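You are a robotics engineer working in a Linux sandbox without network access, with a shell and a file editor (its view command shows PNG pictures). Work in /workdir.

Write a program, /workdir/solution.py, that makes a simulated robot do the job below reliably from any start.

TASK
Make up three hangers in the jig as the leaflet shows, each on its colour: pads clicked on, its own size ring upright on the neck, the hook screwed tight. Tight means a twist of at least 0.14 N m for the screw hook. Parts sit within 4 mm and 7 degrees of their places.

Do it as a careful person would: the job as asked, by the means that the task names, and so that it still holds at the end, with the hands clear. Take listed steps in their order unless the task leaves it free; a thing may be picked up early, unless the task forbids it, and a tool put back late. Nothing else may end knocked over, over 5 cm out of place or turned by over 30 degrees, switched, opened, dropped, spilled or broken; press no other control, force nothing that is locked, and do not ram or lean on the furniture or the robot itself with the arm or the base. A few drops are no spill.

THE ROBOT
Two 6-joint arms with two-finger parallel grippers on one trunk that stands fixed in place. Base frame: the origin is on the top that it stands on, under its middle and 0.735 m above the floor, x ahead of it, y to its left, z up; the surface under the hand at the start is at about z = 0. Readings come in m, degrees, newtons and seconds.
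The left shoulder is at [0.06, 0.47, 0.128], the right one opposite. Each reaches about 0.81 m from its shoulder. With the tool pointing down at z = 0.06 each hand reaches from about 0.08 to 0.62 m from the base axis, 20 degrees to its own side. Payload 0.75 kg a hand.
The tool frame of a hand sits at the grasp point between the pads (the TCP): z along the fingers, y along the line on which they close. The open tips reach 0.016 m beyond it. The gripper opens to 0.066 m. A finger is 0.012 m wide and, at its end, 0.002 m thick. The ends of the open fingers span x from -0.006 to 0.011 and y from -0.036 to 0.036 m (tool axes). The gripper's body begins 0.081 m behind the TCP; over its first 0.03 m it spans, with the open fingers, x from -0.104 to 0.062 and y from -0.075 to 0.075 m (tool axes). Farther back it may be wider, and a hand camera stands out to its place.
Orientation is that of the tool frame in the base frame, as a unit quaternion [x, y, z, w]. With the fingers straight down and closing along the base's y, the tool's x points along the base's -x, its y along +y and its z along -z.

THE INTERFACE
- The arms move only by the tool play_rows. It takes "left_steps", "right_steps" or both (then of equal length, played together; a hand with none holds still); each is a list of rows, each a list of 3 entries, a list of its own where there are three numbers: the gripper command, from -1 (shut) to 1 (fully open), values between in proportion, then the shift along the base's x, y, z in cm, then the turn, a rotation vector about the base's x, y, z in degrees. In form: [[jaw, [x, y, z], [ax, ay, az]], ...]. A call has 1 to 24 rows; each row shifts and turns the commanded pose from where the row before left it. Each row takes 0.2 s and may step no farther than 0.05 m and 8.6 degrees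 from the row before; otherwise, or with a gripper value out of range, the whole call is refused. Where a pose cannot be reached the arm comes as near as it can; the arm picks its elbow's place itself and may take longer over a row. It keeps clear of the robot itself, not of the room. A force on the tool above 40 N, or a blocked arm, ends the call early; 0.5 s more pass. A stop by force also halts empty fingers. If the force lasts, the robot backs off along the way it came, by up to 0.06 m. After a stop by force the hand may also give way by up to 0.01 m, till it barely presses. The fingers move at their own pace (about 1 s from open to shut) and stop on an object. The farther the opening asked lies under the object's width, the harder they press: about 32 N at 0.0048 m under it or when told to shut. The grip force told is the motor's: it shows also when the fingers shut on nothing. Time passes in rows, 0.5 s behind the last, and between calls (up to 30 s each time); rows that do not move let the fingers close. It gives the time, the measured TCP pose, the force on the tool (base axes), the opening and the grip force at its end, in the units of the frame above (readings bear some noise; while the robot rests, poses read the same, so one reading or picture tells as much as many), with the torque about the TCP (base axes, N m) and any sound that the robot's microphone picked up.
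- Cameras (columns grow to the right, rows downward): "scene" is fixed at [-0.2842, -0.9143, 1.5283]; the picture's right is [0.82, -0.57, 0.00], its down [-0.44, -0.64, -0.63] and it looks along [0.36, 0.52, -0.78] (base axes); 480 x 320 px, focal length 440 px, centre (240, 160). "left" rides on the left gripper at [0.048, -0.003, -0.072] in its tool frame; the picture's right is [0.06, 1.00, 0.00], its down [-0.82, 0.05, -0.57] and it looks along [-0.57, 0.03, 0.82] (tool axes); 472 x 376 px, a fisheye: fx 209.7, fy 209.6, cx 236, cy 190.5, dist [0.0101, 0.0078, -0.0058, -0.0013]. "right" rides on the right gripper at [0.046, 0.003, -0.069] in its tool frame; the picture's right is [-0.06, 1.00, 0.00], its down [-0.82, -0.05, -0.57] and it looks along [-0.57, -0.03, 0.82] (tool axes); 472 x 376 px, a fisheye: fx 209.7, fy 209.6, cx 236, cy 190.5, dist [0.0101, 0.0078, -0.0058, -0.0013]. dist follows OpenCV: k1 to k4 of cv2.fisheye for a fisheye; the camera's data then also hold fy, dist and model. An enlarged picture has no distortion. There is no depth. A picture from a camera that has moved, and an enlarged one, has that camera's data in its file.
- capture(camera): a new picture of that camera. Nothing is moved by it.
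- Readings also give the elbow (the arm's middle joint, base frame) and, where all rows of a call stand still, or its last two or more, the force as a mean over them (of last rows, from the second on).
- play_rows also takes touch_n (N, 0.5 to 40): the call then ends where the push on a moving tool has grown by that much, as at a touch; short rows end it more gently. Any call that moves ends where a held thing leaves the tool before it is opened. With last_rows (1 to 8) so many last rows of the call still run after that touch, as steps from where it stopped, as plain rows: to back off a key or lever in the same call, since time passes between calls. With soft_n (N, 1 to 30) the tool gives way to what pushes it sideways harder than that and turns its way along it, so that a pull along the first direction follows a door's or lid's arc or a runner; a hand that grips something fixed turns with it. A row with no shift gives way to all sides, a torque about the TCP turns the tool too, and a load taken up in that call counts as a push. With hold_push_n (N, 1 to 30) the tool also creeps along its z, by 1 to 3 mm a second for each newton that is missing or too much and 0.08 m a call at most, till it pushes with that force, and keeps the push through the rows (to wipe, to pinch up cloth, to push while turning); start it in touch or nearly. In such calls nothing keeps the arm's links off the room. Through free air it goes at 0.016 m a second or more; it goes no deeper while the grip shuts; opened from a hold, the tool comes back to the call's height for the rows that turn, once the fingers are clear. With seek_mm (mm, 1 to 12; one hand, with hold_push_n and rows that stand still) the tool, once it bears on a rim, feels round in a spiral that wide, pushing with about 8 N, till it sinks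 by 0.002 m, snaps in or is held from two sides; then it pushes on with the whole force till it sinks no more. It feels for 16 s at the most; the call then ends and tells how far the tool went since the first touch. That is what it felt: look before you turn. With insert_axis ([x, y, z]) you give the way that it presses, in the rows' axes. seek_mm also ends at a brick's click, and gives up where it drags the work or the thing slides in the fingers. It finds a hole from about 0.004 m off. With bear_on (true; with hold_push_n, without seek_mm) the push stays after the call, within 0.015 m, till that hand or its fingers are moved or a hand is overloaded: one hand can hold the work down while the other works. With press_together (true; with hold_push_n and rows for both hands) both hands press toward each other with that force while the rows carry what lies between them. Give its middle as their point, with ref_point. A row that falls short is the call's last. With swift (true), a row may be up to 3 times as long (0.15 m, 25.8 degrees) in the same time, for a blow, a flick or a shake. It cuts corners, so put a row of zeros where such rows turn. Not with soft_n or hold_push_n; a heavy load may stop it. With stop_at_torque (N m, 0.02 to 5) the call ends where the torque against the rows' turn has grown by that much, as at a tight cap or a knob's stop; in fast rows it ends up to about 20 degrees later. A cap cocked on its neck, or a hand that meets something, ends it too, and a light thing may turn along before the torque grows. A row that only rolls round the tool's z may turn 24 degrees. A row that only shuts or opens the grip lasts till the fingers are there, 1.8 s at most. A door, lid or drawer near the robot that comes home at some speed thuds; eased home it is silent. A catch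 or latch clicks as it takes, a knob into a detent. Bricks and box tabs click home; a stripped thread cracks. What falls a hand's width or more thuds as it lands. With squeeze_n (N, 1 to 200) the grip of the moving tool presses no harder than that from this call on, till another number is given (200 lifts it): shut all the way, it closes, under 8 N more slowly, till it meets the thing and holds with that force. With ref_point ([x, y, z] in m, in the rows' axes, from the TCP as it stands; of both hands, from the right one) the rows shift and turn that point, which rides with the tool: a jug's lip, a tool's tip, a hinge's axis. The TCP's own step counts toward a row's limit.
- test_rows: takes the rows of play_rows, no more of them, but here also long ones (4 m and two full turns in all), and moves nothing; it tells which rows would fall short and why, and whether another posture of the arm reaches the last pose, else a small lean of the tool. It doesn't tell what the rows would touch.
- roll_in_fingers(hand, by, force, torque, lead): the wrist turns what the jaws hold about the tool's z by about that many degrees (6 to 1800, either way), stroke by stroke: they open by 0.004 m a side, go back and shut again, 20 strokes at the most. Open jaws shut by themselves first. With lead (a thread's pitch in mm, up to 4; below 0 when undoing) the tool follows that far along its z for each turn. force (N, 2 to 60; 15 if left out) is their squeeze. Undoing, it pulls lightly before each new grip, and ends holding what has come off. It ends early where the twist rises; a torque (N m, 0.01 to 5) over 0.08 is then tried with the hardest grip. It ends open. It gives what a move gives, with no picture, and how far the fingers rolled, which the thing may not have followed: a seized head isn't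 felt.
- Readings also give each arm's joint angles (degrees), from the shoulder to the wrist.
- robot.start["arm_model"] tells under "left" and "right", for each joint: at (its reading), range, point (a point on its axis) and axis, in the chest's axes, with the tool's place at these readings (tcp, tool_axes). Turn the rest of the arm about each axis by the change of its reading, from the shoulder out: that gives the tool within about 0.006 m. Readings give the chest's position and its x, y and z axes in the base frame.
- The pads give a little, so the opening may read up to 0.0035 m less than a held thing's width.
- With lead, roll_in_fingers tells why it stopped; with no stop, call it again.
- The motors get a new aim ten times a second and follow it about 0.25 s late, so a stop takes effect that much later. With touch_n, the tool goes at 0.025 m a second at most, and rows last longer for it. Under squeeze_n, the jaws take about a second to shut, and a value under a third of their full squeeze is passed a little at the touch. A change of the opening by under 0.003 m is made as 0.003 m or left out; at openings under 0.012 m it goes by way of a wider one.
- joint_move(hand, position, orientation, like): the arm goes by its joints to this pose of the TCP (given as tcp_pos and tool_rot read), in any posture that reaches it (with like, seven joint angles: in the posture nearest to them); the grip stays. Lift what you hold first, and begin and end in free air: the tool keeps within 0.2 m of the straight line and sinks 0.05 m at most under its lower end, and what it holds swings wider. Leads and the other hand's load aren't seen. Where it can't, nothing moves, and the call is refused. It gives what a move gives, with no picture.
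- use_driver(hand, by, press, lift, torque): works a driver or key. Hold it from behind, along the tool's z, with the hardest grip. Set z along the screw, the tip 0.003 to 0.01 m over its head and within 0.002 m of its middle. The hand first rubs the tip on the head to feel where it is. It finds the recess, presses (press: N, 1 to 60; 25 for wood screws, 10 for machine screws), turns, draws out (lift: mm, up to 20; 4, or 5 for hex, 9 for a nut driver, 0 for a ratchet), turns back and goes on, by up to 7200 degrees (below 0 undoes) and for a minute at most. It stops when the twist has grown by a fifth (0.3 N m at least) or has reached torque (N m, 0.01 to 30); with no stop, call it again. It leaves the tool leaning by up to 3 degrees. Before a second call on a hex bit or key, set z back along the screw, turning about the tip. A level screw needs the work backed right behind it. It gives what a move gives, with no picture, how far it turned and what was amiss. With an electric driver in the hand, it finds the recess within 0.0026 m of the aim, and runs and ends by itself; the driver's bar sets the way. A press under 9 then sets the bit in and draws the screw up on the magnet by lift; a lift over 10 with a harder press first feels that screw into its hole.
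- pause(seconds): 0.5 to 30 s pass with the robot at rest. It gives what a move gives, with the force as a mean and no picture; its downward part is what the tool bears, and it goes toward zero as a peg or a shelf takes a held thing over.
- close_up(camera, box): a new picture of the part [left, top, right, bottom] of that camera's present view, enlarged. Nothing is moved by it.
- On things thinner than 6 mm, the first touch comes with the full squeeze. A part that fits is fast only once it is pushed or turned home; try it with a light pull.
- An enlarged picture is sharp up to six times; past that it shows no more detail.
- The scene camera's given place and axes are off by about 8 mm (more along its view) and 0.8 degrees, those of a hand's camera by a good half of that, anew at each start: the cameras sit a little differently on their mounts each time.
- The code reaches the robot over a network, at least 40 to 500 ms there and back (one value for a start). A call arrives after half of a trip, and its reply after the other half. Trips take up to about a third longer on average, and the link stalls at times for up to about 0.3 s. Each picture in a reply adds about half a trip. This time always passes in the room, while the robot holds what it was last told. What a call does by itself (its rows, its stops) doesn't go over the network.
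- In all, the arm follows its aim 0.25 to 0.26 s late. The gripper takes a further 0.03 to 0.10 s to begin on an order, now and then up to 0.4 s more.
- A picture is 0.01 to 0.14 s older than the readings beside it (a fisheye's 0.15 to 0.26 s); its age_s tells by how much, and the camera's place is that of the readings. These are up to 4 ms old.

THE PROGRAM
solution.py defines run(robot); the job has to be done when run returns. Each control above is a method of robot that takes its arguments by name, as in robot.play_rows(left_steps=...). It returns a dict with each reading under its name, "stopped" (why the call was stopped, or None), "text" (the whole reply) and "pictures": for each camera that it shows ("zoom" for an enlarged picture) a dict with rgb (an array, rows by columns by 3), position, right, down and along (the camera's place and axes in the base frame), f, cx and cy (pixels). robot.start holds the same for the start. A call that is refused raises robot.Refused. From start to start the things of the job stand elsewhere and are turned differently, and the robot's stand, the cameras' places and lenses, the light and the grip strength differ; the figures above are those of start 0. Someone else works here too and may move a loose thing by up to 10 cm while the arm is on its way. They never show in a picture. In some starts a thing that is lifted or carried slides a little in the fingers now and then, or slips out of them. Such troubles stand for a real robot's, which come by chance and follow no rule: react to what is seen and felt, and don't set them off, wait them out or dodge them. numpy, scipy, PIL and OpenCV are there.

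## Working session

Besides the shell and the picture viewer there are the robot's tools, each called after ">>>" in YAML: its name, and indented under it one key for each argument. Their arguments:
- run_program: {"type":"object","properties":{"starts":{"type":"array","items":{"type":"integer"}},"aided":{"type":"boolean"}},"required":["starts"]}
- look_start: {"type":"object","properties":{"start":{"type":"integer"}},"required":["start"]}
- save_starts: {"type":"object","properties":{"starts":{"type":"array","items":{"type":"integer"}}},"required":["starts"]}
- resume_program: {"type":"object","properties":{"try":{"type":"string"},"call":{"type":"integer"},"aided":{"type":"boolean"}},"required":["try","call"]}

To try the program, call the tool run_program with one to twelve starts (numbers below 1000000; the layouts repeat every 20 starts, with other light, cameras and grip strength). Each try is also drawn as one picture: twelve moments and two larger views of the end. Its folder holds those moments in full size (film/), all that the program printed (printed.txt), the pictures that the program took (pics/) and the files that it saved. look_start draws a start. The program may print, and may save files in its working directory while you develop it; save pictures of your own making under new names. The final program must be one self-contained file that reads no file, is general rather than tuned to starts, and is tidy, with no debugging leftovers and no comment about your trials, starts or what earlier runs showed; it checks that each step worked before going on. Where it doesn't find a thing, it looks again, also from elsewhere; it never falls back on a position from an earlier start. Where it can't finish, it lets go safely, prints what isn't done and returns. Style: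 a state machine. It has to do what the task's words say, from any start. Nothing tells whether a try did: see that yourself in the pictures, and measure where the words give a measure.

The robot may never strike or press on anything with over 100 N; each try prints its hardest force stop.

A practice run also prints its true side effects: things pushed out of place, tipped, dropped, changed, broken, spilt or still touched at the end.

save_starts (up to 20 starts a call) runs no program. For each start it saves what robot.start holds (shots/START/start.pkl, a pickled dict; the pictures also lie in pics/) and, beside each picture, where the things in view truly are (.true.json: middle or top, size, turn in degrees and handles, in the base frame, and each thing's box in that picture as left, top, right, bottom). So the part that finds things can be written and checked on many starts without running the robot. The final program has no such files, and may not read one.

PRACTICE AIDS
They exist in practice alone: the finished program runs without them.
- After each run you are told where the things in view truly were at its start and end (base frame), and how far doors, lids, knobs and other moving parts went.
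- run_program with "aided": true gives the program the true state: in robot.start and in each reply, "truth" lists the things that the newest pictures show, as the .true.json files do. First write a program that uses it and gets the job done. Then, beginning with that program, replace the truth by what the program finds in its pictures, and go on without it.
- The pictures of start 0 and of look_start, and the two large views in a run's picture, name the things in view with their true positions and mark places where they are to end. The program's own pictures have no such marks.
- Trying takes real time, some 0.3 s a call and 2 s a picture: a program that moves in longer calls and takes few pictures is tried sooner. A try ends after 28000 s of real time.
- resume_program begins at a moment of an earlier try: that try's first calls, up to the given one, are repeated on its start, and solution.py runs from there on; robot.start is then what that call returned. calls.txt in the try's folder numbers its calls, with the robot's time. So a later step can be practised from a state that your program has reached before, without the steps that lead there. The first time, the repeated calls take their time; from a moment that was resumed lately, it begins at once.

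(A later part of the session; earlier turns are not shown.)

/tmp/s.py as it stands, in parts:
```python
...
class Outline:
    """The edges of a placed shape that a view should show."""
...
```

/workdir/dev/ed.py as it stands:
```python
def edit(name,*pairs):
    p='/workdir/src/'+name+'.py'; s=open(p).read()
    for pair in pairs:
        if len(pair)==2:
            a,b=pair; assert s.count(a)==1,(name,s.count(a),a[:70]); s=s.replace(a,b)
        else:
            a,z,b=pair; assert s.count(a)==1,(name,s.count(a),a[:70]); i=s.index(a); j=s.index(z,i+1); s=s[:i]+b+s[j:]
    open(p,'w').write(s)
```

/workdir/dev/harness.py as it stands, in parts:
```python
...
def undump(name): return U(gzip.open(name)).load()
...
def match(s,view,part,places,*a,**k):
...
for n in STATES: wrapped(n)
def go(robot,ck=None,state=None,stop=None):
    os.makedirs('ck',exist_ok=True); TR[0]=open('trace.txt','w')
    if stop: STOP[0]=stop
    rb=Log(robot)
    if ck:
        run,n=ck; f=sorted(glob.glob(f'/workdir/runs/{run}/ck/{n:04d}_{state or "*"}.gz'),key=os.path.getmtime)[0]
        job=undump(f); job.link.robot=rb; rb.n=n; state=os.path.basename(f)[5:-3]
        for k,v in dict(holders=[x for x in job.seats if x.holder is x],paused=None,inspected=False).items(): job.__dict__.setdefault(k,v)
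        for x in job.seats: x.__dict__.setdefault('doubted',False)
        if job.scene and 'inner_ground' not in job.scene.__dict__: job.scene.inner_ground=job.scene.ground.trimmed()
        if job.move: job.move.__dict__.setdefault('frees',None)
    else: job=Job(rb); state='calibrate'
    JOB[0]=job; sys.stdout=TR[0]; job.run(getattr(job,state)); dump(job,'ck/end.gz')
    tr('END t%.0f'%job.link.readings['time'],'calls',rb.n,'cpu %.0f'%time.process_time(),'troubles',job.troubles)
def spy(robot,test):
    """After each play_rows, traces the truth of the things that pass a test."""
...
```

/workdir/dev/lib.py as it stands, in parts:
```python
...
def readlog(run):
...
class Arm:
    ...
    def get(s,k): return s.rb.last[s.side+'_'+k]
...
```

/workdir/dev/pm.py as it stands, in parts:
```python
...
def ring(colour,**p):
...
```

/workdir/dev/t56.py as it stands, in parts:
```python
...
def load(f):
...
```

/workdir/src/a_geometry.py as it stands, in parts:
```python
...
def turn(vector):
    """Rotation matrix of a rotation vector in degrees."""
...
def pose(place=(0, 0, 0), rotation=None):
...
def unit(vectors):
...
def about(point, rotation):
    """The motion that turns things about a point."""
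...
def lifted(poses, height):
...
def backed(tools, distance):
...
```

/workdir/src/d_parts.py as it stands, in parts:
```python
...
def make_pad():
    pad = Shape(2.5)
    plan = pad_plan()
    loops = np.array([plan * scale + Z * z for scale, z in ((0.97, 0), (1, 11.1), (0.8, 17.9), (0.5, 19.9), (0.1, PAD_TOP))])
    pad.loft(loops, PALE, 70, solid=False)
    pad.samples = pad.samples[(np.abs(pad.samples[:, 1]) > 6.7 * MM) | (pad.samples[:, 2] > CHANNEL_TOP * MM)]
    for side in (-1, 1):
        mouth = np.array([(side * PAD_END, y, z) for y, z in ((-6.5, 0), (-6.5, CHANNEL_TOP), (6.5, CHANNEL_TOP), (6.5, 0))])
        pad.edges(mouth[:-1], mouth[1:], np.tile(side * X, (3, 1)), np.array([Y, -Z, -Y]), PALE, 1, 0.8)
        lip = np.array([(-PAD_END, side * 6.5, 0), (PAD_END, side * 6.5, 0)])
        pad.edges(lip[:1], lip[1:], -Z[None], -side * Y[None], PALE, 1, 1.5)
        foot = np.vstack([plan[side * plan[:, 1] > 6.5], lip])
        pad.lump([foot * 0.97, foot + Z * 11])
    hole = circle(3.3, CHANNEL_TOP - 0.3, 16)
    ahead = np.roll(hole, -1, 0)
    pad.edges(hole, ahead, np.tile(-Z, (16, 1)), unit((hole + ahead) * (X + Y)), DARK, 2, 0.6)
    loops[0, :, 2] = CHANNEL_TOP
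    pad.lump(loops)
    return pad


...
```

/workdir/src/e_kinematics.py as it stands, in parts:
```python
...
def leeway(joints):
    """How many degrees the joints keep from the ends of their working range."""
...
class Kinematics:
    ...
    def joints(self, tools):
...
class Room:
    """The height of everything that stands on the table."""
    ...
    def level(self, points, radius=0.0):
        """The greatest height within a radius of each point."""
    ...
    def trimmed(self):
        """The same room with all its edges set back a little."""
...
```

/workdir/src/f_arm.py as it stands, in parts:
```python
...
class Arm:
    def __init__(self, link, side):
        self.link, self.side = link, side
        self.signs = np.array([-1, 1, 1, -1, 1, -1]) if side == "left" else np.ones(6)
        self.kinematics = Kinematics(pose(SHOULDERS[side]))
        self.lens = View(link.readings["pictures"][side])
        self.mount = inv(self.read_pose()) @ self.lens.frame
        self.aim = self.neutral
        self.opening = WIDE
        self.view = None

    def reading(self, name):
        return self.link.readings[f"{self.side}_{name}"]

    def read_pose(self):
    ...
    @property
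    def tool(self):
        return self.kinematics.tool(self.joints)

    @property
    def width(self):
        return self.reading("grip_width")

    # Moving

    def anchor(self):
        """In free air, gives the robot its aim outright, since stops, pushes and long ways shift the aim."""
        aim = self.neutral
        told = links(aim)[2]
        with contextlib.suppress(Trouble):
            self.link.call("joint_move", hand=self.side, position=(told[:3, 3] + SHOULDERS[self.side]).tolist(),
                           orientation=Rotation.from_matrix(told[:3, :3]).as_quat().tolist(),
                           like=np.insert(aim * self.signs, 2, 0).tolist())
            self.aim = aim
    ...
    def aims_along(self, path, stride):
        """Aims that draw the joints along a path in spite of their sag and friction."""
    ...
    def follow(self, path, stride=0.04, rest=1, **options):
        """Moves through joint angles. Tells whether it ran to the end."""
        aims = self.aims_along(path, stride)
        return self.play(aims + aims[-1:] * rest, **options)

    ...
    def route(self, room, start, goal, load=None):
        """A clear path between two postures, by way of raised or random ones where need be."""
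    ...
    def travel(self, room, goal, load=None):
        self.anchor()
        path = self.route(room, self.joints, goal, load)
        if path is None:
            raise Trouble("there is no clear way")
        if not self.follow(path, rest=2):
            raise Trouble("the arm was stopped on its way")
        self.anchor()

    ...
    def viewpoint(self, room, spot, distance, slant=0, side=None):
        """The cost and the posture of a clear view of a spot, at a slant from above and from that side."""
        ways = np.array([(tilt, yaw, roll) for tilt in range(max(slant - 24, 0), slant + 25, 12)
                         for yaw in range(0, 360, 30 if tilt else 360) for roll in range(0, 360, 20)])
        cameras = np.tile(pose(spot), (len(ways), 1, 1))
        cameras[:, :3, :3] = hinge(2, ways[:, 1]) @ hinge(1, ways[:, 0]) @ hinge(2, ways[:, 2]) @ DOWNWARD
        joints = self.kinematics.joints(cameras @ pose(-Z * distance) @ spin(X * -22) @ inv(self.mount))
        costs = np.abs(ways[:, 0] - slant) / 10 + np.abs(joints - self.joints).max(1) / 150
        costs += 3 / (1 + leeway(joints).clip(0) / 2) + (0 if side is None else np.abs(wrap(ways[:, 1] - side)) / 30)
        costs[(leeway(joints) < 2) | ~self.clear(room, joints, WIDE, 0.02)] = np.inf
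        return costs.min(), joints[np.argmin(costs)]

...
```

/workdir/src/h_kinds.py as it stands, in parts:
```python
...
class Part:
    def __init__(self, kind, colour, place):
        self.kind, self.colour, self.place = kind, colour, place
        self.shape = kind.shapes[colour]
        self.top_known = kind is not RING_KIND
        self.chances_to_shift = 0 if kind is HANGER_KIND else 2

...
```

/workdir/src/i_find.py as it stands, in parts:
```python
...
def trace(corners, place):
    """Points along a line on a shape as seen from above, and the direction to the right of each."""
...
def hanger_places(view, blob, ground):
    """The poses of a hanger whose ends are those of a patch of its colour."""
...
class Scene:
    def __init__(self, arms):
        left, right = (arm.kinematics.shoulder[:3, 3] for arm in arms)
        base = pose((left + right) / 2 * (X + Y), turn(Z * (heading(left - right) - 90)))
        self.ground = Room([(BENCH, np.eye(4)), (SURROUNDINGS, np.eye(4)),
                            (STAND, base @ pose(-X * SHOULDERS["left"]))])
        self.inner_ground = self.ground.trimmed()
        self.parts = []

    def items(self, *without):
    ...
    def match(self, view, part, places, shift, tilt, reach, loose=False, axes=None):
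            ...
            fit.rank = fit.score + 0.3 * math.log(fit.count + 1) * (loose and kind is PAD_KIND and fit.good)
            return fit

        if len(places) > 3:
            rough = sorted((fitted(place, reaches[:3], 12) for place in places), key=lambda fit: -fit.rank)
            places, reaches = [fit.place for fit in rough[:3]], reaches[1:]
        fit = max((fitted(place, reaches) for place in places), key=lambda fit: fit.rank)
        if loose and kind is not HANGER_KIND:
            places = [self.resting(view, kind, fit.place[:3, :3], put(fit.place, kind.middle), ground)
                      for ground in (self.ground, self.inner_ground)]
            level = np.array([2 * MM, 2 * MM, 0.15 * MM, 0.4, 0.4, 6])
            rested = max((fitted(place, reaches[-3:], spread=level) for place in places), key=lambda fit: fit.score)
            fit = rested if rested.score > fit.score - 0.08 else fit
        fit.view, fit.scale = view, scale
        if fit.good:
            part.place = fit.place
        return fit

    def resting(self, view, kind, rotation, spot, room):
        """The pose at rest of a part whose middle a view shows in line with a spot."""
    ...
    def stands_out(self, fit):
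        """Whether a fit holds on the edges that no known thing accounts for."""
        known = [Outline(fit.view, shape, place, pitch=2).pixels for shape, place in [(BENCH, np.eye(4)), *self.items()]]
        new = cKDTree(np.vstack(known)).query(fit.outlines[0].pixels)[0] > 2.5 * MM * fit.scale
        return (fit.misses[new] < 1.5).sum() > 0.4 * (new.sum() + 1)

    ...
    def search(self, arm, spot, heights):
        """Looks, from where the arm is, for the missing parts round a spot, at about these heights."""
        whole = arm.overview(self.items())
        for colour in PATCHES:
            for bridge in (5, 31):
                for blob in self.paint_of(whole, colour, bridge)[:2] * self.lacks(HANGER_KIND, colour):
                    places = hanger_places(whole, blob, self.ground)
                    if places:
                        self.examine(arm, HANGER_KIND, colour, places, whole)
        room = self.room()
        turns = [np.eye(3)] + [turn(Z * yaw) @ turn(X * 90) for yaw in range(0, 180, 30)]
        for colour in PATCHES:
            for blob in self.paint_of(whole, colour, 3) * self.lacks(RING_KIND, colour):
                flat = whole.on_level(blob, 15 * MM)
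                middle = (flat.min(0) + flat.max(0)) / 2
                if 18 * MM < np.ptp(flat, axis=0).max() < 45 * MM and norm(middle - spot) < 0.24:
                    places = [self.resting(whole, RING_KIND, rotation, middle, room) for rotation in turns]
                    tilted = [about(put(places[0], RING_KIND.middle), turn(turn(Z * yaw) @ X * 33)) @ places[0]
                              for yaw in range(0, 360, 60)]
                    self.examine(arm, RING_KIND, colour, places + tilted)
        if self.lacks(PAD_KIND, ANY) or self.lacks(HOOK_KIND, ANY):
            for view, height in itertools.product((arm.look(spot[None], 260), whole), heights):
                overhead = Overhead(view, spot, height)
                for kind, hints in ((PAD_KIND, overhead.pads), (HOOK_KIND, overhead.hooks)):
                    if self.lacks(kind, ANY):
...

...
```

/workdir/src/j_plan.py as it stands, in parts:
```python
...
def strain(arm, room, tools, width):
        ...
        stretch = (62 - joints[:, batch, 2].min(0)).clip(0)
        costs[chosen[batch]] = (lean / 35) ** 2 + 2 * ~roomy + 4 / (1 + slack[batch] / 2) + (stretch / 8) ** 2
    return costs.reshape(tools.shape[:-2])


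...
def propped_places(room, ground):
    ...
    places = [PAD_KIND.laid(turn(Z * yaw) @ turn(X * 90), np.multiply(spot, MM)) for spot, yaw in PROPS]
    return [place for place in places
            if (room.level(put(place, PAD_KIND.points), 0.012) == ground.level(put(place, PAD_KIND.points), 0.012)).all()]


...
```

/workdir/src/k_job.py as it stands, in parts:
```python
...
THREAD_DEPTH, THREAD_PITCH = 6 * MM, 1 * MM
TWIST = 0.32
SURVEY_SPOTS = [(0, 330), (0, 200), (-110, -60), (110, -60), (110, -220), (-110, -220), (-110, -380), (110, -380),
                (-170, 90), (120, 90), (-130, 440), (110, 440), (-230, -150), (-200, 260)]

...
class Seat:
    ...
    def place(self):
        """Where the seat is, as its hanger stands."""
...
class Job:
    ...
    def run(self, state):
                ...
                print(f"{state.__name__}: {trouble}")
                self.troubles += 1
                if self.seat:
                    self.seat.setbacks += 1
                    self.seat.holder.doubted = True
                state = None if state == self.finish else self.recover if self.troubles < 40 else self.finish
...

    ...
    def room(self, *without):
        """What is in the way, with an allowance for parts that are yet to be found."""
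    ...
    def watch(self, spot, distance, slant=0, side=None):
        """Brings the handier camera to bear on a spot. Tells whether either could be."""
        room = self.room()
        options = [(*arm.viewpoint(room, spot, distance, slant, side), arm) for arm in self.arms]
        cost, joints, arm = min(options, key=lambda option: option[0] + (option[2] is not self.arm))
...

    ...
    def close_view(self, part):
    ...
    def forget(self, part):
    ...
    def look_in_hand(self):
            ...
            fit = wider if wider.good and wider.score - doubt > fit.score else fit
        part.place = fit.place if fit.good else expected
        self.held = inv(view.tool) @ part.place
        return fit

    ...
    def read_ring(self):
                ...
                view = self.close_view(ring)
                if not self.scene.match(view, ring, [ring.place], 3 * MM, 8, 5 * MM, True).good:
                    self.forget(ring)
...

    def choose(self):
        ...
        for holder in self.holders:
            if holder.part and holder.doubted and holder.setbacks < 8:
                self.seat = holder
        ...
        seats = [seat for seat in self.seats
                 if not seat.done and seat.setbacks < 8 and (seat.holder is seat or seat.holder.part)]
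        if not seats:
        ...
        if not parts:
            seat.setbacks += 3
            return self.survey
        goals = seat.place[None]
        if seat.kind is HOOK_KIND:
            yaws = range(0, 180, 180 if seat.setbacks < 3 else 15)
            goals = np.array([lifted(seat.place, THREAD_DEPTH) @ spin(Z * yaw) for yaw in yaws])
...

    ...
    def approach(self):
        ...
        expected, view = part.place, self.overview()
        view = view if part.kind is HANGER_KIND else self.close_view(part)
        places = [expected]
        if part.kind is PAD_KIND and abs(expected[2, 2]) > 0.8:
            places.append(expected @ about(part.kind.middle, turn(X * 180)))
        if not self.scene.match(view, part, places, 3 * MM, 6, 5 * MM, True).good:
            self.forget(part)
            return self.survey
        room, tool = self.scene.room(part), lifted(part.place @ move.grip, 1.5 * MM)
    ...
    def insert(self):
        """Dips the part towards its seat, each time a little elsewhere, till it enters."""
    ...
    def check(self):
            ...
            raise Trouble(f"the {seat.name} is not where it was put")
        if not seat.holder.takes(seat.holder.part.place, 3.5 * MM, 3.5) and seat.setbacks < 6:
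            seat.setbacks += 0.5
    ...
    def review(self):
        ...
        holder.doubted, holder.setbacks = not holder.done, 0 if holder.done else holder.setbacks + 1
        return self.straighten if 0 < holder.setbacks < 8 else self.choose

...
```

View /workdir/view/t.png

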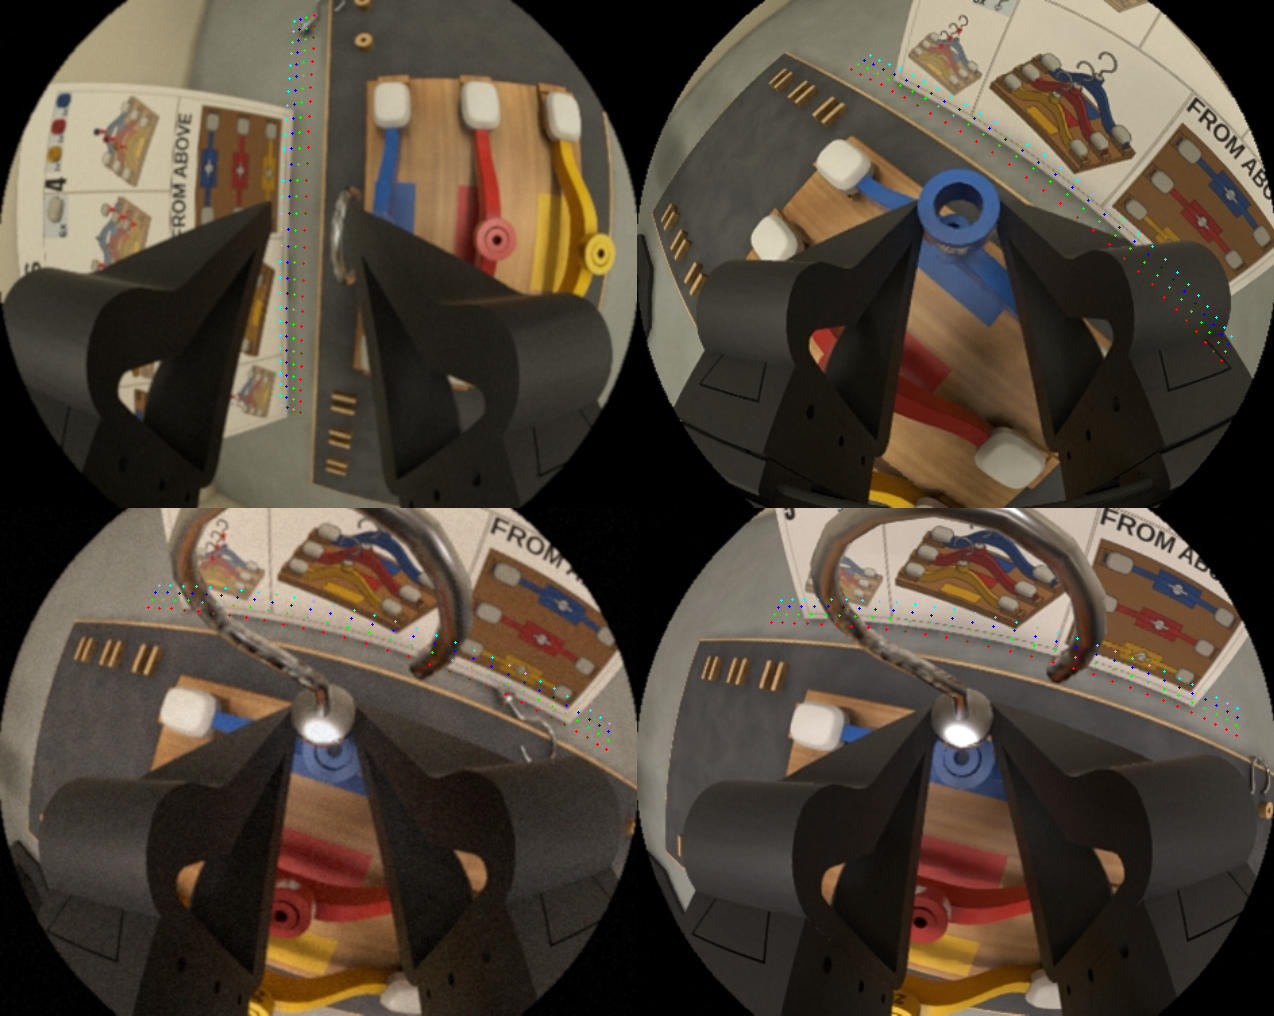

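```bash
cd /workdir; cat > solution.py <<'E'
import sys; sys.path.insert(0,'/workdir/dev')
from harness import *
def run(robot):
    spy(robot,lambda x:x['name']=='screw hook' and abs(x['centre'][0]-0.29)<0.02)
    go(robot,ck=('048_start75',837),state='screw',stop=lambda job,name:name!='screw')
E
sed -n '/^83[0-9]/,/^86/p' runs/048_start75/calls.txt | cut -c1-200 | head -20
```

```text
830 1291.2 s close_up
831 1292.8 s play_rows
832 1294.6 s play_rows
833 1294.8 s close_up
834 1297.3 s play_rows
835 1298.8 s play_rows
836 1299.0 s capture
837 1299.3 s close_up
838 1301.2 s joint_move
839 1306.0 s play_rows
840 1306.8 s joint_move
841 1307.0 s capture
842 1308.4 s play_rows
843 1310.3 s play_rows
844 1311.8 s play_rows
845 1317.0 s play_rows
846 1318.3 s play_rows
847 1319.8 s play_rows
848 1320.6 s joint_move
849 1326.1 s play_rows
```

>>> resume_program:
  try: "048_start75"
  call: 837
  aided: true

```text
start 75: the program ran to its end; ended at 1562 s after 192 calls; force stops 0; side effects: none; picture: runs/049_start75/film.png
truly, at the start (base frame, m): yellow hanger middle [0.37, 0.267, 0.055], turned 0.0 degrees; yellow size ring middle [0.544, -0.257, 0.014], turned -134.0 degrees; red hanger middle [0.37, 0.329, 0.055], turned 0.0 degrees; red size ring middle [0.511, -0.064, 0.019], turned -35.0 degrees; blue hanger middle [0.316, 0.175, 0.055], turned -6.0 degrees; blue size ring middle [0.356, -0.457, 0.008], turned -109.0 degrees; screw hook middle [0.254, -0.324, 0.018], turned -75.0 degrees; shoulder pad middle [0.255, -0.22, 0.022], turned -90.0 degrees; shoulder pad middle [0.211, -0.104, 0.022], turned 104.0 degrees; screw hook middle [0.485, -0.293, 0.056], turned -55.0 degrees; shoulder pad middle [0.195, -0.282, 0.017],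 turned -123.0 degrees; shoulder pad middle [0.45, -0.374, 0.022], turned 89.0 degrees; screw hook middle [0.323, -0.21, 0.018], turned 146.0 degrees; shoulder pad middle [0.25, -0.417, 0.022], turned 76.0 degrees; shoulder pad middle [0.365, -0.366, 0.022], turned -15.0 degrees; hanger jig middle [0.37, -0.01, 0.027], turned -90.0 degrees
truly, at the end (base frame, m): yellow hanger middle [0.289, -0.008, 0.075], turned -91.0 degrees; yellow size ring middle [0.288, -0.008, 0.111], turned -103.0 degrees; red hanger middle [0.369, -0.009, 0.075], turned 89.0 degrees; red size ring middle [0.368, -0.009, 0.111], turned -49.0 degrees; blue hanger middle [0.449, -0.009, 0.075], turned -90.0 degrees; blue size ring middle [0.448, -0.009, 0.111], turned 39.0 degrees; screw hook middle [0.289, -0.008, 0.15], turned 32.0 degrees; shoulder pad middle [0.29, 0.106, 0.059], turned 90.0 degrees; shoulder pad middle [0.45, 0.105, 0.059], turned 90.0 degrees; screw hook middle [0.449, -0.009, 0.15], turned -89.0 degrees; shoulder pad middle [0.368, -0.123, 0.059], turned -91.0 degrees; shoulder pad middle [0.288, -0.122, 0.059], turned 89.0 degrees; screw hook middle [0.369, -0.009, 0.15], turned 89.0 degrees; shoulder pad middle [0.448, -0.123, 0.059], turned -90.0 degrees; shoulder pad middle [0.37, 0.105, 0.059], turned -90.0 degrees; hanger jig middle [0.369, -0.01, 0.027], turned -90.0 degrees
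```

```bash
cd /workdir; head -32 runs/049_start75/trace.txt | cut -c1-170; python3 - <<'E'
import re,glob
for f in sorted(glob.glob('runs/048_*/trace.txt')):
    t=open(f).read(); out=[]
    for blk in re.split(r'\n(?=\d+ t\d+ )',t):
        if re.match(r'\d+ t\d+ screw',blk):
            tw=[(int(a),int(b)) for a,b in re.findall(r'twist (-?\d+)>(-?\d+)',blk)]
            out.append('%d:%d(q%d)'%(len(tw),sum(b-a for a,b in tw),tw[0][0]))
    print(f.split('/')[1],*out)
E
```

```text
837 t1299 screw
      spy 839 [-80.8  -0.7 234.2] q6 -27 [-2.3, -3.9, -1.2] [0.14, -0.04, 0.02] w25.2 screw hook [289.  -9. 156.] y89.0 t0
    v1 follow 0.88 [-79.8   0.6  31. ] lean 0.1
      spy 842 [-81.1  -0.2 228.8] q6 -27 [4.8, 9.6, 3.2] [-0.17, 0.03, -0.01] w25.2 screw hook [289.  -9. 156.] y89.0 t0
      spy 843 [-79.3  -0.8 203.7] q6 -27 [5.1, 8.6, 2.2] [-0.1, 0.14, 0.01] w25.2 screw hook [289.  -9. 156.] y89.0 t0
      spy 844 [-79.7  -0.6 204.1] q6 -27 [4.8, 8.8, 2.1] [-0.16, 0.01, 0.0] w4.4 screw hook [290.  -9. 156.] y90.0 t1
      spy 845 [-77.2   0.5 193.7] q6 160 [2.1, 1.7, 2.5] [-0.11, 0.02, 0.04] w4.6 screw hook [291.  -9. 156.] y-91.0 t1
    twist -27>160 False 0.0046
      spy 846 [-77.7  -0.3 192.1] q6 161 [-3.7, -7.2, -3.5] [0.17, -0.04, 0.0] w25.4 screw hook [289.  -9. 156.] y-91.0 t0
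      spy 847 [-77.8  -0.7 217. ] q6 161 [-3.5, -8.2, -4.0] [0.16, -0.07, 0.01] w25.4 screw hook [289.  -9. 156.] y-91.0 t0
      spy 849 [-81.   -1.2 230.5] q6 -24 [2.6, 6.1, 1.0] [-0.08, 0.11, -0.03] w25.4 screw hook [289.  -9. 156.] y-91.0 t0
      spy 850 [-80.4  -0.5 203.9] q6 -25 [5.7, 9.2, 2.8] [-0.09, 0.1, 0.01] w25.4 screw hook [289.  -9. 156.] y-91.0 t0
      spy 851 [-81.   -0.2 204.1] q6 -25 [2.6, 5.9, 0.9] [0.05, -0.08, -0.03] w4.8 screw hook [289.  -9. 156.] y-91.0 t0
      spy 852 [-79.    0.7 195.1] q6 163 [-0.8, -2.1, 0.1] [0.04, -0.1, 0.04] w5.3 screw hook [290.  -9. 155.] y87.0 t1
    twist -25>163 False 0.0053
      spy 853 [-78.9   1.  194.1] q6 163 [0.5, 2.7, 2.2] [-0.12, 0.08, 0.03] w25.2 screw hook [289.  -9. 155.] y87.0 t0
      spy 854 [-79.4   0.4 219.4] q6 163 [-4.0, -7.8, -4.0] [0.12, -0.05, 0.02] w25.2 screw hook [289.  -9. 155.] y87.0 t0
      spy 856 [-79.9  -0.7 230. ] q6 -22 [1.5, 3.6, -0.6] [0.03, -0.07, -0.03] w25.2 screw hook [289.  -9. 155.] y87.0 t0
      spy 857 [-80.7   0.1 204.2] q6 -22 [5.5, 9.7, 2.4] [-0.16, 0.01, 0.02] w25.2 screw hook [289.  -9. 155.] y87.0 t0
      spy 858 [-81.    0.3 204.5] q6 -22 [2.4, 6.2, -0.2] [0.05, -0.04, 0.02] w4.6 screw hook [289.  -9. 155.] y87.0 t0
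      spy 859 [-77.1   1.4 196.3] q6 165 [0.6, -1.0, 3.1] [-0.18, 0.05, 0.05] w4.6 screw hook [292.  -9. 155.] y-97.0 t1
    twist -22>165 False 0.0046
      spy 860 [-76.9   1.2 194.9] q6 165 [-2.8, -4.5, -1.2] [0.17, -0.08, -0.01] w24.8 screw hook [289.  -9. 155.] y-97.0 t0
      spy 861 [-77.6   2.3 220.3] q6 165 [-3.4, -7.2, -4.4] [0.14, -0.07, 0.0] w24.8 screw hook [289.  -9. 155.] y-97.0 t0
      spy 863 [-81.5  -2.1 226.5] q6 -20 [4.2, 7.2, 1.1] [0.13, -0.13, -0.02] w24.8 screw hook [289.  -9. 155.] y-97.0 t0
      spy 864 [-81.2  -2.2 204.8] q6 -20 [3.8, 8.2, 2.5] [-0.15, 0.07, 0.02] w24.8 screw hook [289.  -9. 155.] y-97.0 t0
      spy 865 [-81.5  -2.3 205. ] q6 -20 [4.0, 7.1, 1.9] [-0.11, -0.02, 0.0] w5.5 screw hook [289.  -9. 155.] y-97.0 t0
      spy 866 [-79.1  -1.3 196.6] q6 168 [2.3, 1.8, 3.8] [-0.1, 0.1, 0.04] w4.6 screw hook [290.  -9. 154.] y79.0 t1
    twist -20>168 False 0.0046
      spy 867 [-79.5  -1.5 194.9] q6 168 [-1.5, -3.3, -1.1] [0.12, -0.08, 0.02] w24.6 screw hook [289.  -9. 154.] y79.0 t0
      spy 868 [-79.7  -2.1 221.1] q6 168 [-5.1, -7.8, -5.1] [0.1, -0.08, 0.03] w24.6 screw hook [289.  -9. 154.] y79.0 t0
      spy 870 [-80.5  -1.3 225.6] q6 -17 [-2.3, -3.7, -1.3] [0.03, -0.06, -0.03] w24.6 screw hook [289.  -9. 154.] y79.0 t0
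048_start74 12:2228(q-52) 12:2239(q-43) 12:2224(q-34)
048_start75 12:2236(q-59) 12:2228(q-37) 13:2297(q-27)
048_start76 13:2252(q-41) 12:2222(q-31) 13:2247(q-23)
048_start77 12:2233(q-133) 12:2237(q-142) 13:2230(q-1)
048_start78 12:2237(q-132) 12:2224(q-38)
048_start79 12:2227(q-135) 12:2222(q-141) 12:2222(q-149)
048_start80 12:2231(q-126) 12:2226(q-135) 12:2227(q-143)
048_start84 12:2221(q-129) 12:2234(q-140) 12:2251(q-146)
048_start85 12:2230(q-126) 12:2238(q-139) 12:2232(q-146)
048_start89 12:2223(q-131) 12:2234(q-139) 12:2232(q-148)
```

```bash
cd /workdir/dev; cat > /tmp/e.py <<'E'
from ed import edit
edit('f_arm',('''                goal = self.kinematics.joints(backed(self.tool, -advance * left / 180))
                goal[5] = self.joints[5] + left
                self.follow([self.joints + (goal - self.joints) / 8, goal], rest=0, stop_at_torque=0.15)
''','''                first, goal = self.kinematics.joints(np.array([backed(self.tool, -advance * share * left / 180)
                                                               for share in (0.25, 1)]))
                first[5], goal[5] = self.joints[5], self.joints[5] + left
                self.follow([first, first, first, goal], rest=0, stop_at_torque=0.15)
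'''))
E
PYTHONPATH=. python3 /tmp/e.py; cd ..; cat > solution.py <<'E'
import sys; sys.path.insert(0,'/workdir/dev')
from harness import *
def run(robot):
    go(robot,ck=('048_start75',837),state='screw',stop=lambda job,name:name!='screw')
E
```

```text
(no output)
```

>>> resume_program:
  try: "048_start75"
  call: 837

```text
start 75: the program ran to its end; ended at 1558 s after 107 calls; force stops 0; side effects: none; picture: runs/050_start75/film.png
truly, at the start (base frame, m): yellow hanger middle [0.37, 0.267, 0.055], turned 0.0 degrees; yellow size ring middle [0.544, -0.257, 0.014], turned -134.0 degrees; red hanger middle [0.37, 0.329, 0.055], turned 0.0 degrees; red size ring middle [0.511, -0.064, 0.019], turned -35.0 degrees; blue hanger middle [0.316, 0.175, 0.055], turned -6.0 degrees; blue size ring middle [0.356, -0.457, 0.008], turned -109.0 degrees; screw hook middle [0.254, -0.324, 0.018], turned -75.0 degrees; shoulder pad middle [0.255, -0.22, 0.022], turned -90.0 degrees; shoulder pad middle [0.211, -0.104, 0.022], turned 104.0 degrees; screw hook middle [0.485, -0.293, 0.056], turned -55.0 degrees; shoulder pad middle [0.195, -0.282, 0.017], turned -123.0 degrees; shoulder pad middle [0.45, -0.374, 0.022], turned 89.0 degrees; screw hook middle [0.323, -0.21, 0.018], turned 146.0 degrees; shoulder pad middle [0.25, -0.417, 0.022], turned 76.0 degrees; shoulder pad middle [0.365, -0.366, 0.022], turned -15.0 degrees; hanger jig middle [0.37, -0.01, 0.027], turned -90.0 degrees
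truly, at the end (base frame, m): yellow hanger middle [0.279, -0.003, 0.075], turned -98.0 degrees; yellow size ring middle [0.279, -0.003, 0.111], turned -110.0 degrees; red hanger middle [0.359, -0.012, 0.075], turned 82.0 degrees; red size ring middle [0.358, -0.012, 0.111], turned -57.0 degrees; blue hanger middle [0.438, -0.023, 0.075], turned -98.0 degrees; blue size ring middle [0.437, -0.022, 0.111], turned 32.0 degrees; screw hook middle [0.279, -0.003, 0.15], turned 25.0 degrees; shoulder pad middle [0.295, 0.11, 0.059], turned 82.0 degrees; shoulder pad middle [0.453, 0.09, 0.059], turned 82.0 degrees; screw hook middle [0.438, -0.023, 0.15], turned -97.0 degrees; shoulder pad middle [0.343, -0.125, 0.059], turned -98.0 degrees; shoulder pad middle [0.263, -0.116, 0.059], turned 82.0 degrees; screw hook middle [0.359, -0.012, 0.15], turned 81.0 degrees; shoulder pad middle [0.422, -0.136, 0.059], turned -98.0 degrees; shoulder pad middle [0.374, 0.101, 0.059], turned -98.0 degrees; hanger jig middle [0.358, -0.013, 0.027], turned -98.0 degrees
```

```bash
cd /workdir; cat runs/050_start75/trace.txt | cut -c1-170; python3 - <<'E'
import pickle,numpy as np
np.set_printoptions(suppress=True,linewidth=200,precision=2)
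L=pickle.load(open('runs/050_start75/log.pkl','rb')) if 0 else None
E
cat dev/lib.py | head -40; cat dev/calls.py
```

```text
837 t1299 screw
    v1 follow 0.82 [-79.7   0.1  31. ] lean 0.0
    twist -27>161 False 0.0046
    twist -24>163 False 0.0046
    twist -22>166 False 0.005
    twist -19>169 False 0.0055
    twist -16>169 False 0.005
    twist -16>169 False 0.0046
    twist -17>169 False 0.0063
    twist -16>169 False 0.005
    twist -16>169 False 0.0046
    twist -16>169 False 0.005
    twist -16>169 False 0.0046
    twist -17>169 False 0.0053
    ! 941 stopped in row 19 (right hand): the arm was blocked; the commanded pose is now the measured one
    twist -17>79 True 0.0134
STOP 944
Not done: hook of the yellow hanger
END t1558 calls 944 cpu 2 troubles 0
"""Development helpers: logging robot wrapper and simple motion."""
import pickle, os, math, time
import numpy as np
from scipy.spatial.transform import Rotation as Rot
DOWN=np.array([[-1.,0,0],[0,1,0],[0,0,-1]])
def Rz(d): return Rot.from_euler('z',d,degrees=True).as_matrix()
def Ry(d): return Rot.from_euler('y',d,degrees=True).as_matrix()
def Rx(d): return Rot.from_euler('x',d,degrees=True).as_matrix()
def rv(R): return Rot.from_matrix(R).as_rotvec(degrees=True)
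def ex(v): return Rot.from_rotvec(v,degrees=True).as_matrix()
def tool(yaw=0,pitch=0,roll=0):
    """pitch>0 leans the fingers away from the camera side (forward at yaw 0)."""
    return Rz(yaw)@Ry(-pitch)@Rx(roll)@DOWN
class Log:
    def __init__(s,robot):
        s.robot=robot; s.start=robot.start; s.Refused=robot.Refused; s.n=0; s.last=dict(robot.start)
        s.f=open('log.pkl','wb'); s.tag=''
        pickle.dump(('start',{},robot.start,'',time.time()),s.f)
    def __getattr__(s,name):
        def call(**kw):
            r=getattr(s.robot,name)(**kw); s.n+=1
            if 'time' in r: s.last=r
            pickle.dump((name,kw,r,s.tag,time.time()),s.f); s.f.flush()
            return r
        return call
def readlog(run):
    import glob
    p=glob.glob(f'/workdir/runs/{run:03d}_*/log.pkl')[0] if isinstance(run,int) else f'/workdir/runs/{run[0]:03d}_start{run[1]}/log.pkl' if isinstance(run,tuple) else run
    out=[]
    with open(p,'rb') as f:
        while True:
            try: out.append(pickle.load(f))
            except (EOFError,pickle.UnpicklingError): break
    return out
class Arm:
    def __init__(s,rb,side):
        s.rb=rb; s.side=side; s.p,s.R=s.meas(); s.jaw=1.0
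    def meas(s):
        r=s.rb.last
        return np.array(r[s.side+'_tcp_pos']),Rot.from_quat(r[s.side+'_tool_rot']).as_matrix()
from vis import *
from f_arm import *
import sys
l=readlog((int(sys.argv[1]),int(sys.argv[2]))); a,b=int(sys.argv[3]),int(sys.argv[4])
for i,(name,kw,r,tag,t) in list(enumerate(l))[a:b]:
    if i==0: continue
    if 'time' not in r: print(i,name,kw); continue
    s='left' if 'left_steps' in kw or kw.get('hand')=='left' else 'right'
    rows=kw.get(s+'_steps',[]); d=np.sum([x[1] for x in rows],0)*10 if rows else ''
    q=solve(pose(-SHOULDERS[s])@tcp(r,s))
    extra=[x for x in r['text'].splitlines() if not x.startswith(('left_','right_','chest','time:','left joints','right joints','stops so far','picture','truth'))]
    print(i,name[:5],r['time'],s[0],len(rows),d,np.array(r[s+'_tcp_pos'])*1e3,q,r[s+'_ft_force'],r[s+'_grip_width'],[e[:200] for e in extra] or '')
```

```bash
cd /workdir/dev; python3 - <<'E'
from vis import *
from f_arm import *
np.set_printoptions(suppress=True,linewidth=200,precision=1)
l=readlog((50,75))
for i,(name,kw,r,tag,t) in list(enumerate(l))[-14:]:
    if 'time' not in r: continue
    s='right'; rows=kw.get(s+'_steps',[])
    print(i+837,name[:5],r['time'],len(rows),np.array(r[s+'_tcp_pos'])*1e3,r[s+'_joint angles'][-1],r[s+'_ft_force'],r[s+'_wrist_torque'],r[s+'_grip_width'],r['stopped'],{k:v for k,v in kw.items() if 'steps' not in k and name=='play_rows'})
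    if r['stopped']: print(np.round([[*x[1],*x[2]] for x in rows],2).tolist()); print(r['text'][:700])
E
```

```text
931 play_ 1528.5 6 [290.7 -17.2 196.4] -16.4 [4.1, 9.4, 1.3] [-0.15, 0.12, -0.02] 0.0246 None {}
932 play_ 1529.8 2 [290.5 -17.3 196.3] -16.6 [3.3, 7.7, 1.2] [-0.01, 0.04, -0.01] 0.005 None {}
933 play_ 1536.5 24 [290.2 -15.4 187.3] 152.5 [0.9, 2.3, 3.2] [-0.15, 0.05, 0.04] 0.0053 None {'stop_at_torque': 0.15}
934 play_ 1537.5 2 [290.4 -15.  186.8] 168.5 [1.0, 1.7, 3.7] [-0.17, 0.04, 0.05] 0.0053 None {'stop_at_torque': 0.15}
935 play_ 1538.8 2 [289.9 -15.7 185.4] 168.9 [-2.2, -5.9, -2.2] [0.1, -0.01, 0.01] 0.0252 None {}
936 play_ 1540.3 4 [289.7 -15.9 211.1] 169.0 [-3.5, -7.3, -3.4] [0.11, -0.08, 0.0] 0.0252 None {}
937 joint 1541.1 0 [289.7 -15.9 211.4] 169.0 [1.6, 1.0, 0.7] [0.0, -0.09, -0.03] 0.0252 None {}
938 play_ 1546.6 24 [291.3 -16.  224.1] -16.8 [0.4, -0.9, 0.2] [-0.12, 0.11, -0.03] 0.0252 None {}
939 play_ 1548.5 6 [291.3 -16.1 196.8] -16.8 [5.4, 8.8, 3.4] [-0.1, 0.11, 0.03] 0.0252 None {}
940 play_ 1549.7 2 [291.  -16.2 196.9] -16.8 [2.6, 5.3, -1.0] [0.1, -0.11, 0.02] 0.0048 None {}
941 play_ 1554.2 24 [284.8 -10.7 195.7] 79.5 [-0.9, 1.7, -0.3] [0.27, -0.13, 0.61] 0.0134 stopped in row 19 (right hand): the arm was blocked; the commanded pose is now the measured one {'stop_at_torque': 0.15}
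[[0.11, 0.22, -1.14, -1.0, 0.51, -0.0], [0.0, 0.0, 0.0, 0.0, 0.0, 0.0], [0.0, 0.0, 0.0, 0.0, 0.0, 0.0], [0.0, 0.01, -0.04, 0.63, 1.48, -7.92], [0.0, 0.01, -0.04, 0.63, 1.48, -7.92], [0.0, 0.01, -0.04, 0.63, 1.48, -7.92], [0.0, 0.01, -0.04, 0.63, 1.48, -7.92], [0.0, 0.01, -0.04, 0.63, 1.47, -7.92], [0.0, 0.01, -0.04, 0.63, 1.47, -7.93], [0.0, 0.01, -0.04, 0.62, 1.47, -7.93], [0.0, 0.01, -0.04, 0.62, 1.47, -7.93], [0.0, 0.01, -0.04, 0.62, 1.46, -7.93], [0.0, 0.01, -0.04, 0.62, 1.46, -7.93], [0.0, 0.01, -0.04, 0.62, 1.46, -7.93], [0.0, 0.01, -0.04, 0.62, 1.46, -7.93], [0.0, 0.01, -0.04, 0.62, 1.45, -7.93], [0.0, 0.01, -0.04, 0.62, 1.45, -7.93], [0.0, 0.01, -0.04, 0.62, 1.45, -7.93], [0.0, 0.01, -0.04, 0.61, 1.45, -7.93], [0.0, 0.01, -0.04, 0.61, 1.44, -7.93], [0.0, 0.01, -0.04, 0.61, 1.44, -7.93], [0.0, 0.01, -0.04, 0.61, 1.44, -7.93], [0.0, 0.01, -0.04, 0.61, 1.44, -7.93], [0.0, 0.01, -0.04, 0.61, 1.44, -7.93]]
time: 1554.2
left_tcp_pos: [0.2699, 0.4993, 0.2708]
left_tool_rot: [0.004, 1.0, -0.002, 0.001]
left_ft_force: [-0.3, -0.6, -1.1]
left_wrist_torque: [0.0, 0.0, 0.01]
left_grip_width: 0.0447
left_finger_force: 0.0
left_joint angles: [-8.1, -27.3, 0.0, 108.0, 0.2, 99.2, -8.4]
left_elbow: [-0.0239, 0.4579, 0.4222]
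right_tcp_pos: [0.2848, -0.0107, 0.1957]
right_tool_rot: [0.136, 0.986, 0.092, 0.028]
right_ft_force: [-0.9, 1.7, -0.3]
right_wrist_torque: [0.27, -0.13, 0.61]
right_grip_width: 0.0134
right_finger_force: 32.7
right_joint angles: [63.8, 23.3, 0.0, 64.5, 0.3, 81.2, 79.5]
right_elbow: [0.137, -0.315, 0.3801]
right joints allow a turn about the tool's z of: [90.0, -250.0]
chest position: 
942 play_ 1555.4 2 [293.8 -16.1 195.7] 82.2 [1.1, 1.3, -0.3] [0.06, -0.06, 0.02] 0.0254 None {}
943 play_ 1556.9 4 [292.6 -18.  218.1] 82.2 [-4.3, -7.6, -4.8] [0.13, -0.13, -0.03] 0.0254 None {}
944 joint 1557.8 0 [292.3 -18.3 218.6] 82.2 [0.7, 0.5, 1.2] [-0.1, 0.0, -0.01] 0.0254 None {}
```

```bash
cd /workdir/dev; cat > /tmp/e.py <<'E'
from ed import edit
edit('f_arm',('''                first, goal = self.kinematics.joints(np.array([backed(self.tool, -advance * share * left / 180)
                                                               for share in (0.25, 1)]))
                first[5], goal[5] = self.joints[5], self.joints[5] + left
                self.follow([first, first, first, goal], rest=0, stop_at_torque=0.15)
''','''                goal = self.kinematics.joints(backed(self.tool, -advance * left / 180))
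                goal[5] = self.joints[5] + left
                # The torque is watched about the first row's axis, so that row has to be a roll.
                self.follow([self.joints + (goal - self.joints) / 8, goal], rest=0, stop_at_torque=0.15)
'''),
('''        self.view = None

    def reading''','''        self.view = None
        self.target = self.joints
        self.mishaps = np.zeros((0, 6))

    def reading'''),
('''        aims = self.aims_along(path, stride)
        return''','''        self.target = path[-1]
        aims = self.aims_along(path, stride)
        return'''),
('''        self.anchor()
        path = self.route(''','''        self.anchor()
        self.target = goal
        path = self.route('''),
('''    # Moving

''','''    def note_mishap(self):
        self.mishaps = np.vstack([self.mishaps, self.target])

    def wariness(self, joints):
        """A cost that grows with the number of mishaps in postures like these."""
        apart = np.abs(joints[..., None, :] - self.mishaps).max(-1)
        return 1.5 * np.exp(-(apart / 25) ** 2).sum(-1) ** 2

    # Moving

'''))
edit('j_plan',('''        costs[chosen[batch]] = (lean / 35) ** 2 + 2 * ~roomy + 4 / (1 + slack[batch] / 2) + (stretch / 8) ** 2
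''','''        costs[chosen[batch]] = ((lean / 35) ** 2 + 2 * ~roomy + 4 / (1 + slack[batch] / 2) + (stretch / 8) ** 2
                                + arm.wariness(joints[0, batch]))
'''),
('''    return [place for place in places
            if (room.level(put(place, PAD_KIND.points), 0.012) == ground.level(put(place, PAD_KIND.points), 0.012)).all()]
''','''    return [place for place, points in ((place, put(place, PAD_KIND.points)) for place in places)
            if (room.level(points, 0.012) == ground.level(points, 0.012)).all()]
'''))
edit('f_arm',('''        costs[(leeway(joints) < 2) |''','''        costs += self.wariness(joints)
        costs[(leeway(joints) < 2) |'''))
edit('i_find',('''        self.ground = Room([(BENCH, np.eye(4)), (SURROUNDINGS, np.eye(4)),
                            (STAND, base @ pose(-X * SHOULDERS["left"]))])
        self.inner_ground = self.ground.trimmed()
''','''        bench = Room([(BENCH, np.eye(4))])
        self.supports = bench, bench.trimmed()
        self.ground = Room([(SURROUNDINGS, np.eye(4)), (STAND, base @ pose(-X * SHOULDERS["left"]))], bench)
'''),
('''            places = [self.resting(view, kind, fit.place[:3, :3], put(fit.place, kind.middle), ground)
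                      for ground in (self.ground, self.inner_ground)]
''','''            places = [self.resting(view, kind, fit.place[:3, :3], put(fit.place, kind.middle), support)
                      for support in self.supports]
'''),
('''            part.place = fit.place
        return fit
''','''            part.place, part.seen_from = fit.place, view.frame[:3, 3]
        return fit

    def confirm(self, view, part):
        """Finds a loose part again, whose distance the last view may have misjudged. Tells whether it is there."""
        kind, places, sight = part.kind, [part.place], unit(part.centre - part.seen_from)
        if kind is PAD_KIND and abs(part.place[2, 2]) > 0.8:
            places.append(part.place @ about(kind.middle, turn(X * 180)))
        fit = self.match(view, part, places, 3 * MM, 6, 5 * MM, True)
        if fit.score < kind.least_share + 0.15:
            places = [pose(sight * depth * MM) @ places[0] for depth in (-15, -10, -5, 5, 10, 15)]
            deeper = self.match(view, part, places, 3 * MM, 6, 5 * MM, True)
            fit = deeper if deeper.score > max(fit.score + 0.08, kind.least_share + 0.08) else fit
        part.place = fit.place if fit.good else part.place
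        return fit.good
'''),
('''        known = [Outline(fit.view, shape, place, pitch=2).pixels for shape, place in [(BENCH, np.eye(4)), *self.items()]]
''','''        known = [Outline(fit.view, *item, pitch=2).pixels for item in [(BENCH, np.eye(4)), *self.items()]]
'''),
('hanger_places(whole, blob, self.ground)','hanger_places(whole, blob, self.supports[0])'),
('''        room = self.room()
        turns = [np.eye(3)]''','''        room = Room(self.items(), self.supports[0])
        turns = [np.eye(3)]'''))
edit('h_kinds',('''        self.top_known = kind is not RING_KIND
''','''        self.seen_from = lifted(place, 0.3)[:3, 3]
        self.top_known = kind is not RING_KIND
'''))
edit('d_parts',('''    loops = np.array([plan * scale + Z * z for scale, z in ((0.97, 0), (1, 11.1), (0.8, 17.9), (0.5, 19.9), (0.1, PAD_TOP))])
''','''    profile = (0.97, 0), (1, 11.1), (0.8, 17.9), (0.5, 19.9), (0.1, PAD_TOP)
    loops = np.array([plan * scale + Z * z for scale, z in profile])
'''),('''        mouth = np.array([(side * PAD_END, y, z) for y, z in ((-6.5, 0), (-6.5, CHANNEL_TOP), (6.5, CHANNEL_TOP), (6.5, 0))])
''','''        channel = (-6.5, 0), (-6.5, CHANNEL_TOP), (6.5, CHANNEL_TOP), (6.5, 0)
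        mouth = np.array([(side * PAD_END, y, z) for y, z in channel])
'''))
edit('k_job',('''        view = view if part.kind is HANGER_KIND else self.close_view(part)
        places = [expected]
        if part.kind is PAD_KIND and abs(expected[2, 2]) > 0.8:
            places.append(expected @ about(part.kind.middle, turn(X * 180)))
        if not self.scene.match(view, part, places, 3 * MM, 6, 5 * MM, True).good:
            self.forget(part)
''','''        if not self.scene.confirm(view if part.kind is HANGER_KIND else self.close_view(part), part):
            arm.note_mishap()
            self.forget(part)
'''),
('''                if not self.scene.match(view, ring, [ring.place], 3 * MM, 8, 5 * MM, True).good:''','''                if not self.scene.confirm(view, ring):'''),
('''                self.troubles += 1
''','''                self.troubles += 1
                if self.arm:
                    self.arm.note_mishap()
'''),
('''TWIST = 0.32
''','''TWIST = 0.32
PATIENCE = 14
'''),
('holder.doubted and holder.setbacks < 8:','holder.doubted and holder.setbacks < PATIENCE:'),
('if not seat.done and seat.setbacks < 8 and','if not seat.done and seat.setbacks < PATIENCE and'),
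('180 if seat.setbacks < 3 else 15','180 if seat.setbacks < PATIENCE / 2 else 15'),
('3.5 * MM, 3.5) and seat.setbacks < 6:','3.5 * MM, 3.5) and seat.setbacks < PATIENCE - 3:'),
('0 < holder.setbacks < 8 else','0 < holder.setbacks < PATIENCE else'),
('''            seat.setbacks += 3
''','''            seat.setbacks += 4
'''))
s=open('harness.py').read()
s=s.replace("""        if job.scene and 'inner_ground' not in job.scene.__dict__: job.scene.inner_ground=job.scene.ground.trimmed()
""","""        modern(job)
""").replace("def go(robot","""def modern(job):
    for a in job.arms: a.__dict__.setdefault('mishaps',np.zeros((0,6))); a.__dict__.setdefault('target',a.joints)
    if job.scene:
        b=Room([(BENCH,np.eye(4))]); job.scene.supports=b,b.trimmed()
        for p in job.scene.parts: p.__dict__.setdefault('seen_from',p.centre+Z*.3)
def go(robot""")
open('harness.py','w').write(s)
E
PYTHONPATH=. python3 /tmp/e.py; awk 'length>120{print FILENAME": "FNR}' ../src/*.py
cat > t69.py <<'E'
from harness import *
R='/workdir/runs/048_start78/'
job=undump(R+'ck/0869_choose.gz'); modern(job); sc=job.scene
old=sc.ground,sc.ground.trimmed(); new=sc.supports
prev={166:11,168:167,170:169,172:169,176:173}
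for n,p in prev.items():
  for sup in (old,new):
    sc.supports=sup
    view,part,places,a,others,who=undump(R+f'm/{n:03d}.gz'); sc.parts=others+[part]; part.place=places[0]
    part.seen_from=undump(R+f'm/{p:03d}.gz')[0].frame[:3,3]
    print(n,sup is new,sc.confirm(view,part),np.round(part.centre*1e3,1))
for n in (11,167,169):
    view,part,places,a,others,who=undump(R+f'm/{n:03d}.gz'); sc.parts=others
    f=sc.match(view,part,places,*a); print(n,f.score,np.round(part.centre*1e3,1))
E
mkdir -p /tmp/w; cd /tmp/w; PYTHONPATH=/workdir/dev python3 /workdir/dev/t69.py
```

```text
Traceback (most recent call last):
  File "/workdir/dev/t69.py", line 1, in <module>
    from harness import *
  File "/workdir/dev/harness.py", line 6, in <module>
    import k_job,i_find,f_arm,j_plan,h_kinds
  File "/workdir/src/k_job.py", line 1, in <module>
    from j_plan import *  # DEV
    ^^^^^^^^^^^^^^^^^^^^
  File "/workdir/src/j_plan.py", line 1, in <module>
    from i_find import *  # DEV
    ^^^^^^^^^^^^^^^^^^^^
  File "/workdir/src/i_find.py", line 1, in <module>
    from h_kinds import *  # DEV
    ^^^^^^^^^^^^^^^^^^^^^
  File "/workdir/src/h_kinds.py", line 1, in <module>
    from g_setup import *  # DEV
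    ^^^^^^^^^^^^^^^^^^^^^
  File "/workdir/src/g_setup.py", line 1, in <module>
    from f_arm import *  # DEV
    ^^^^^^^^^^^^^^^^^^^
  File "/workdir/src/f_arm.py", line 1, in <module>
    from e_kinematics import *  # DEV
    ^^^^^^^^^^^^^^^^^^^^^^^^^^
  File "/workdir/src/e_kinematics.py", line 1, in <module>
    from d_parts import *  # DEV
    ^^^^^^^^^^^^^^^^^^^^^
  File "/workdir/src/d_parts.py", line 1, in <module>
    from c_models import *  # DEV
    ^^^^^^^^^^^^^^^^^^^^^^
  File "/workdir/src/c_models.py", line 1, in <module>
    from b_vision import *  # DEV
    ^^^^^^^^^^^^^^^^^^^^^^
  File "/workdir/src/b_vision.py", line 1, in <module>
    from a_geometry import *  # DEV
    ^^^^^^^^^^^^^^^^^^^^^^^^
  File "/workdir/src/a_geometry.py", line 5, in <module>
    import cv2
ModuleNotFoundError: No module named 'cv2'
```

```bash
cd /tmp/w; echo $PYTHONPATH; python3 /workdir/dev/t69.py
```

```text
166 False True [ 180.4 -282.5   11.4]
166 True True [ 180.5 -282.5   11.3]
168 False False [ 180.5 -282.8   10.8]
168 True True [ 180.6 -282.5   11.4]
170 False True [ 180.3 -282.7   12.1]
170 True True [ 180.4 -282.7   11.4]
172 False False [ 181.6 -283.1    9.7]
172 True True [ 180.8 -282.5   11.2]
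176 False True [ 179.9 -282.7   11.9]
176 True False [ 180.4 -283.1   11.4]
11 0.5463240530072773 [ 179.9 -282.9   11.2]
167 0.5992773474400152 [ 180.2 -282.9   11.1]
169 0.6130190517428015 [ 180.  -282.7   11.2]
```

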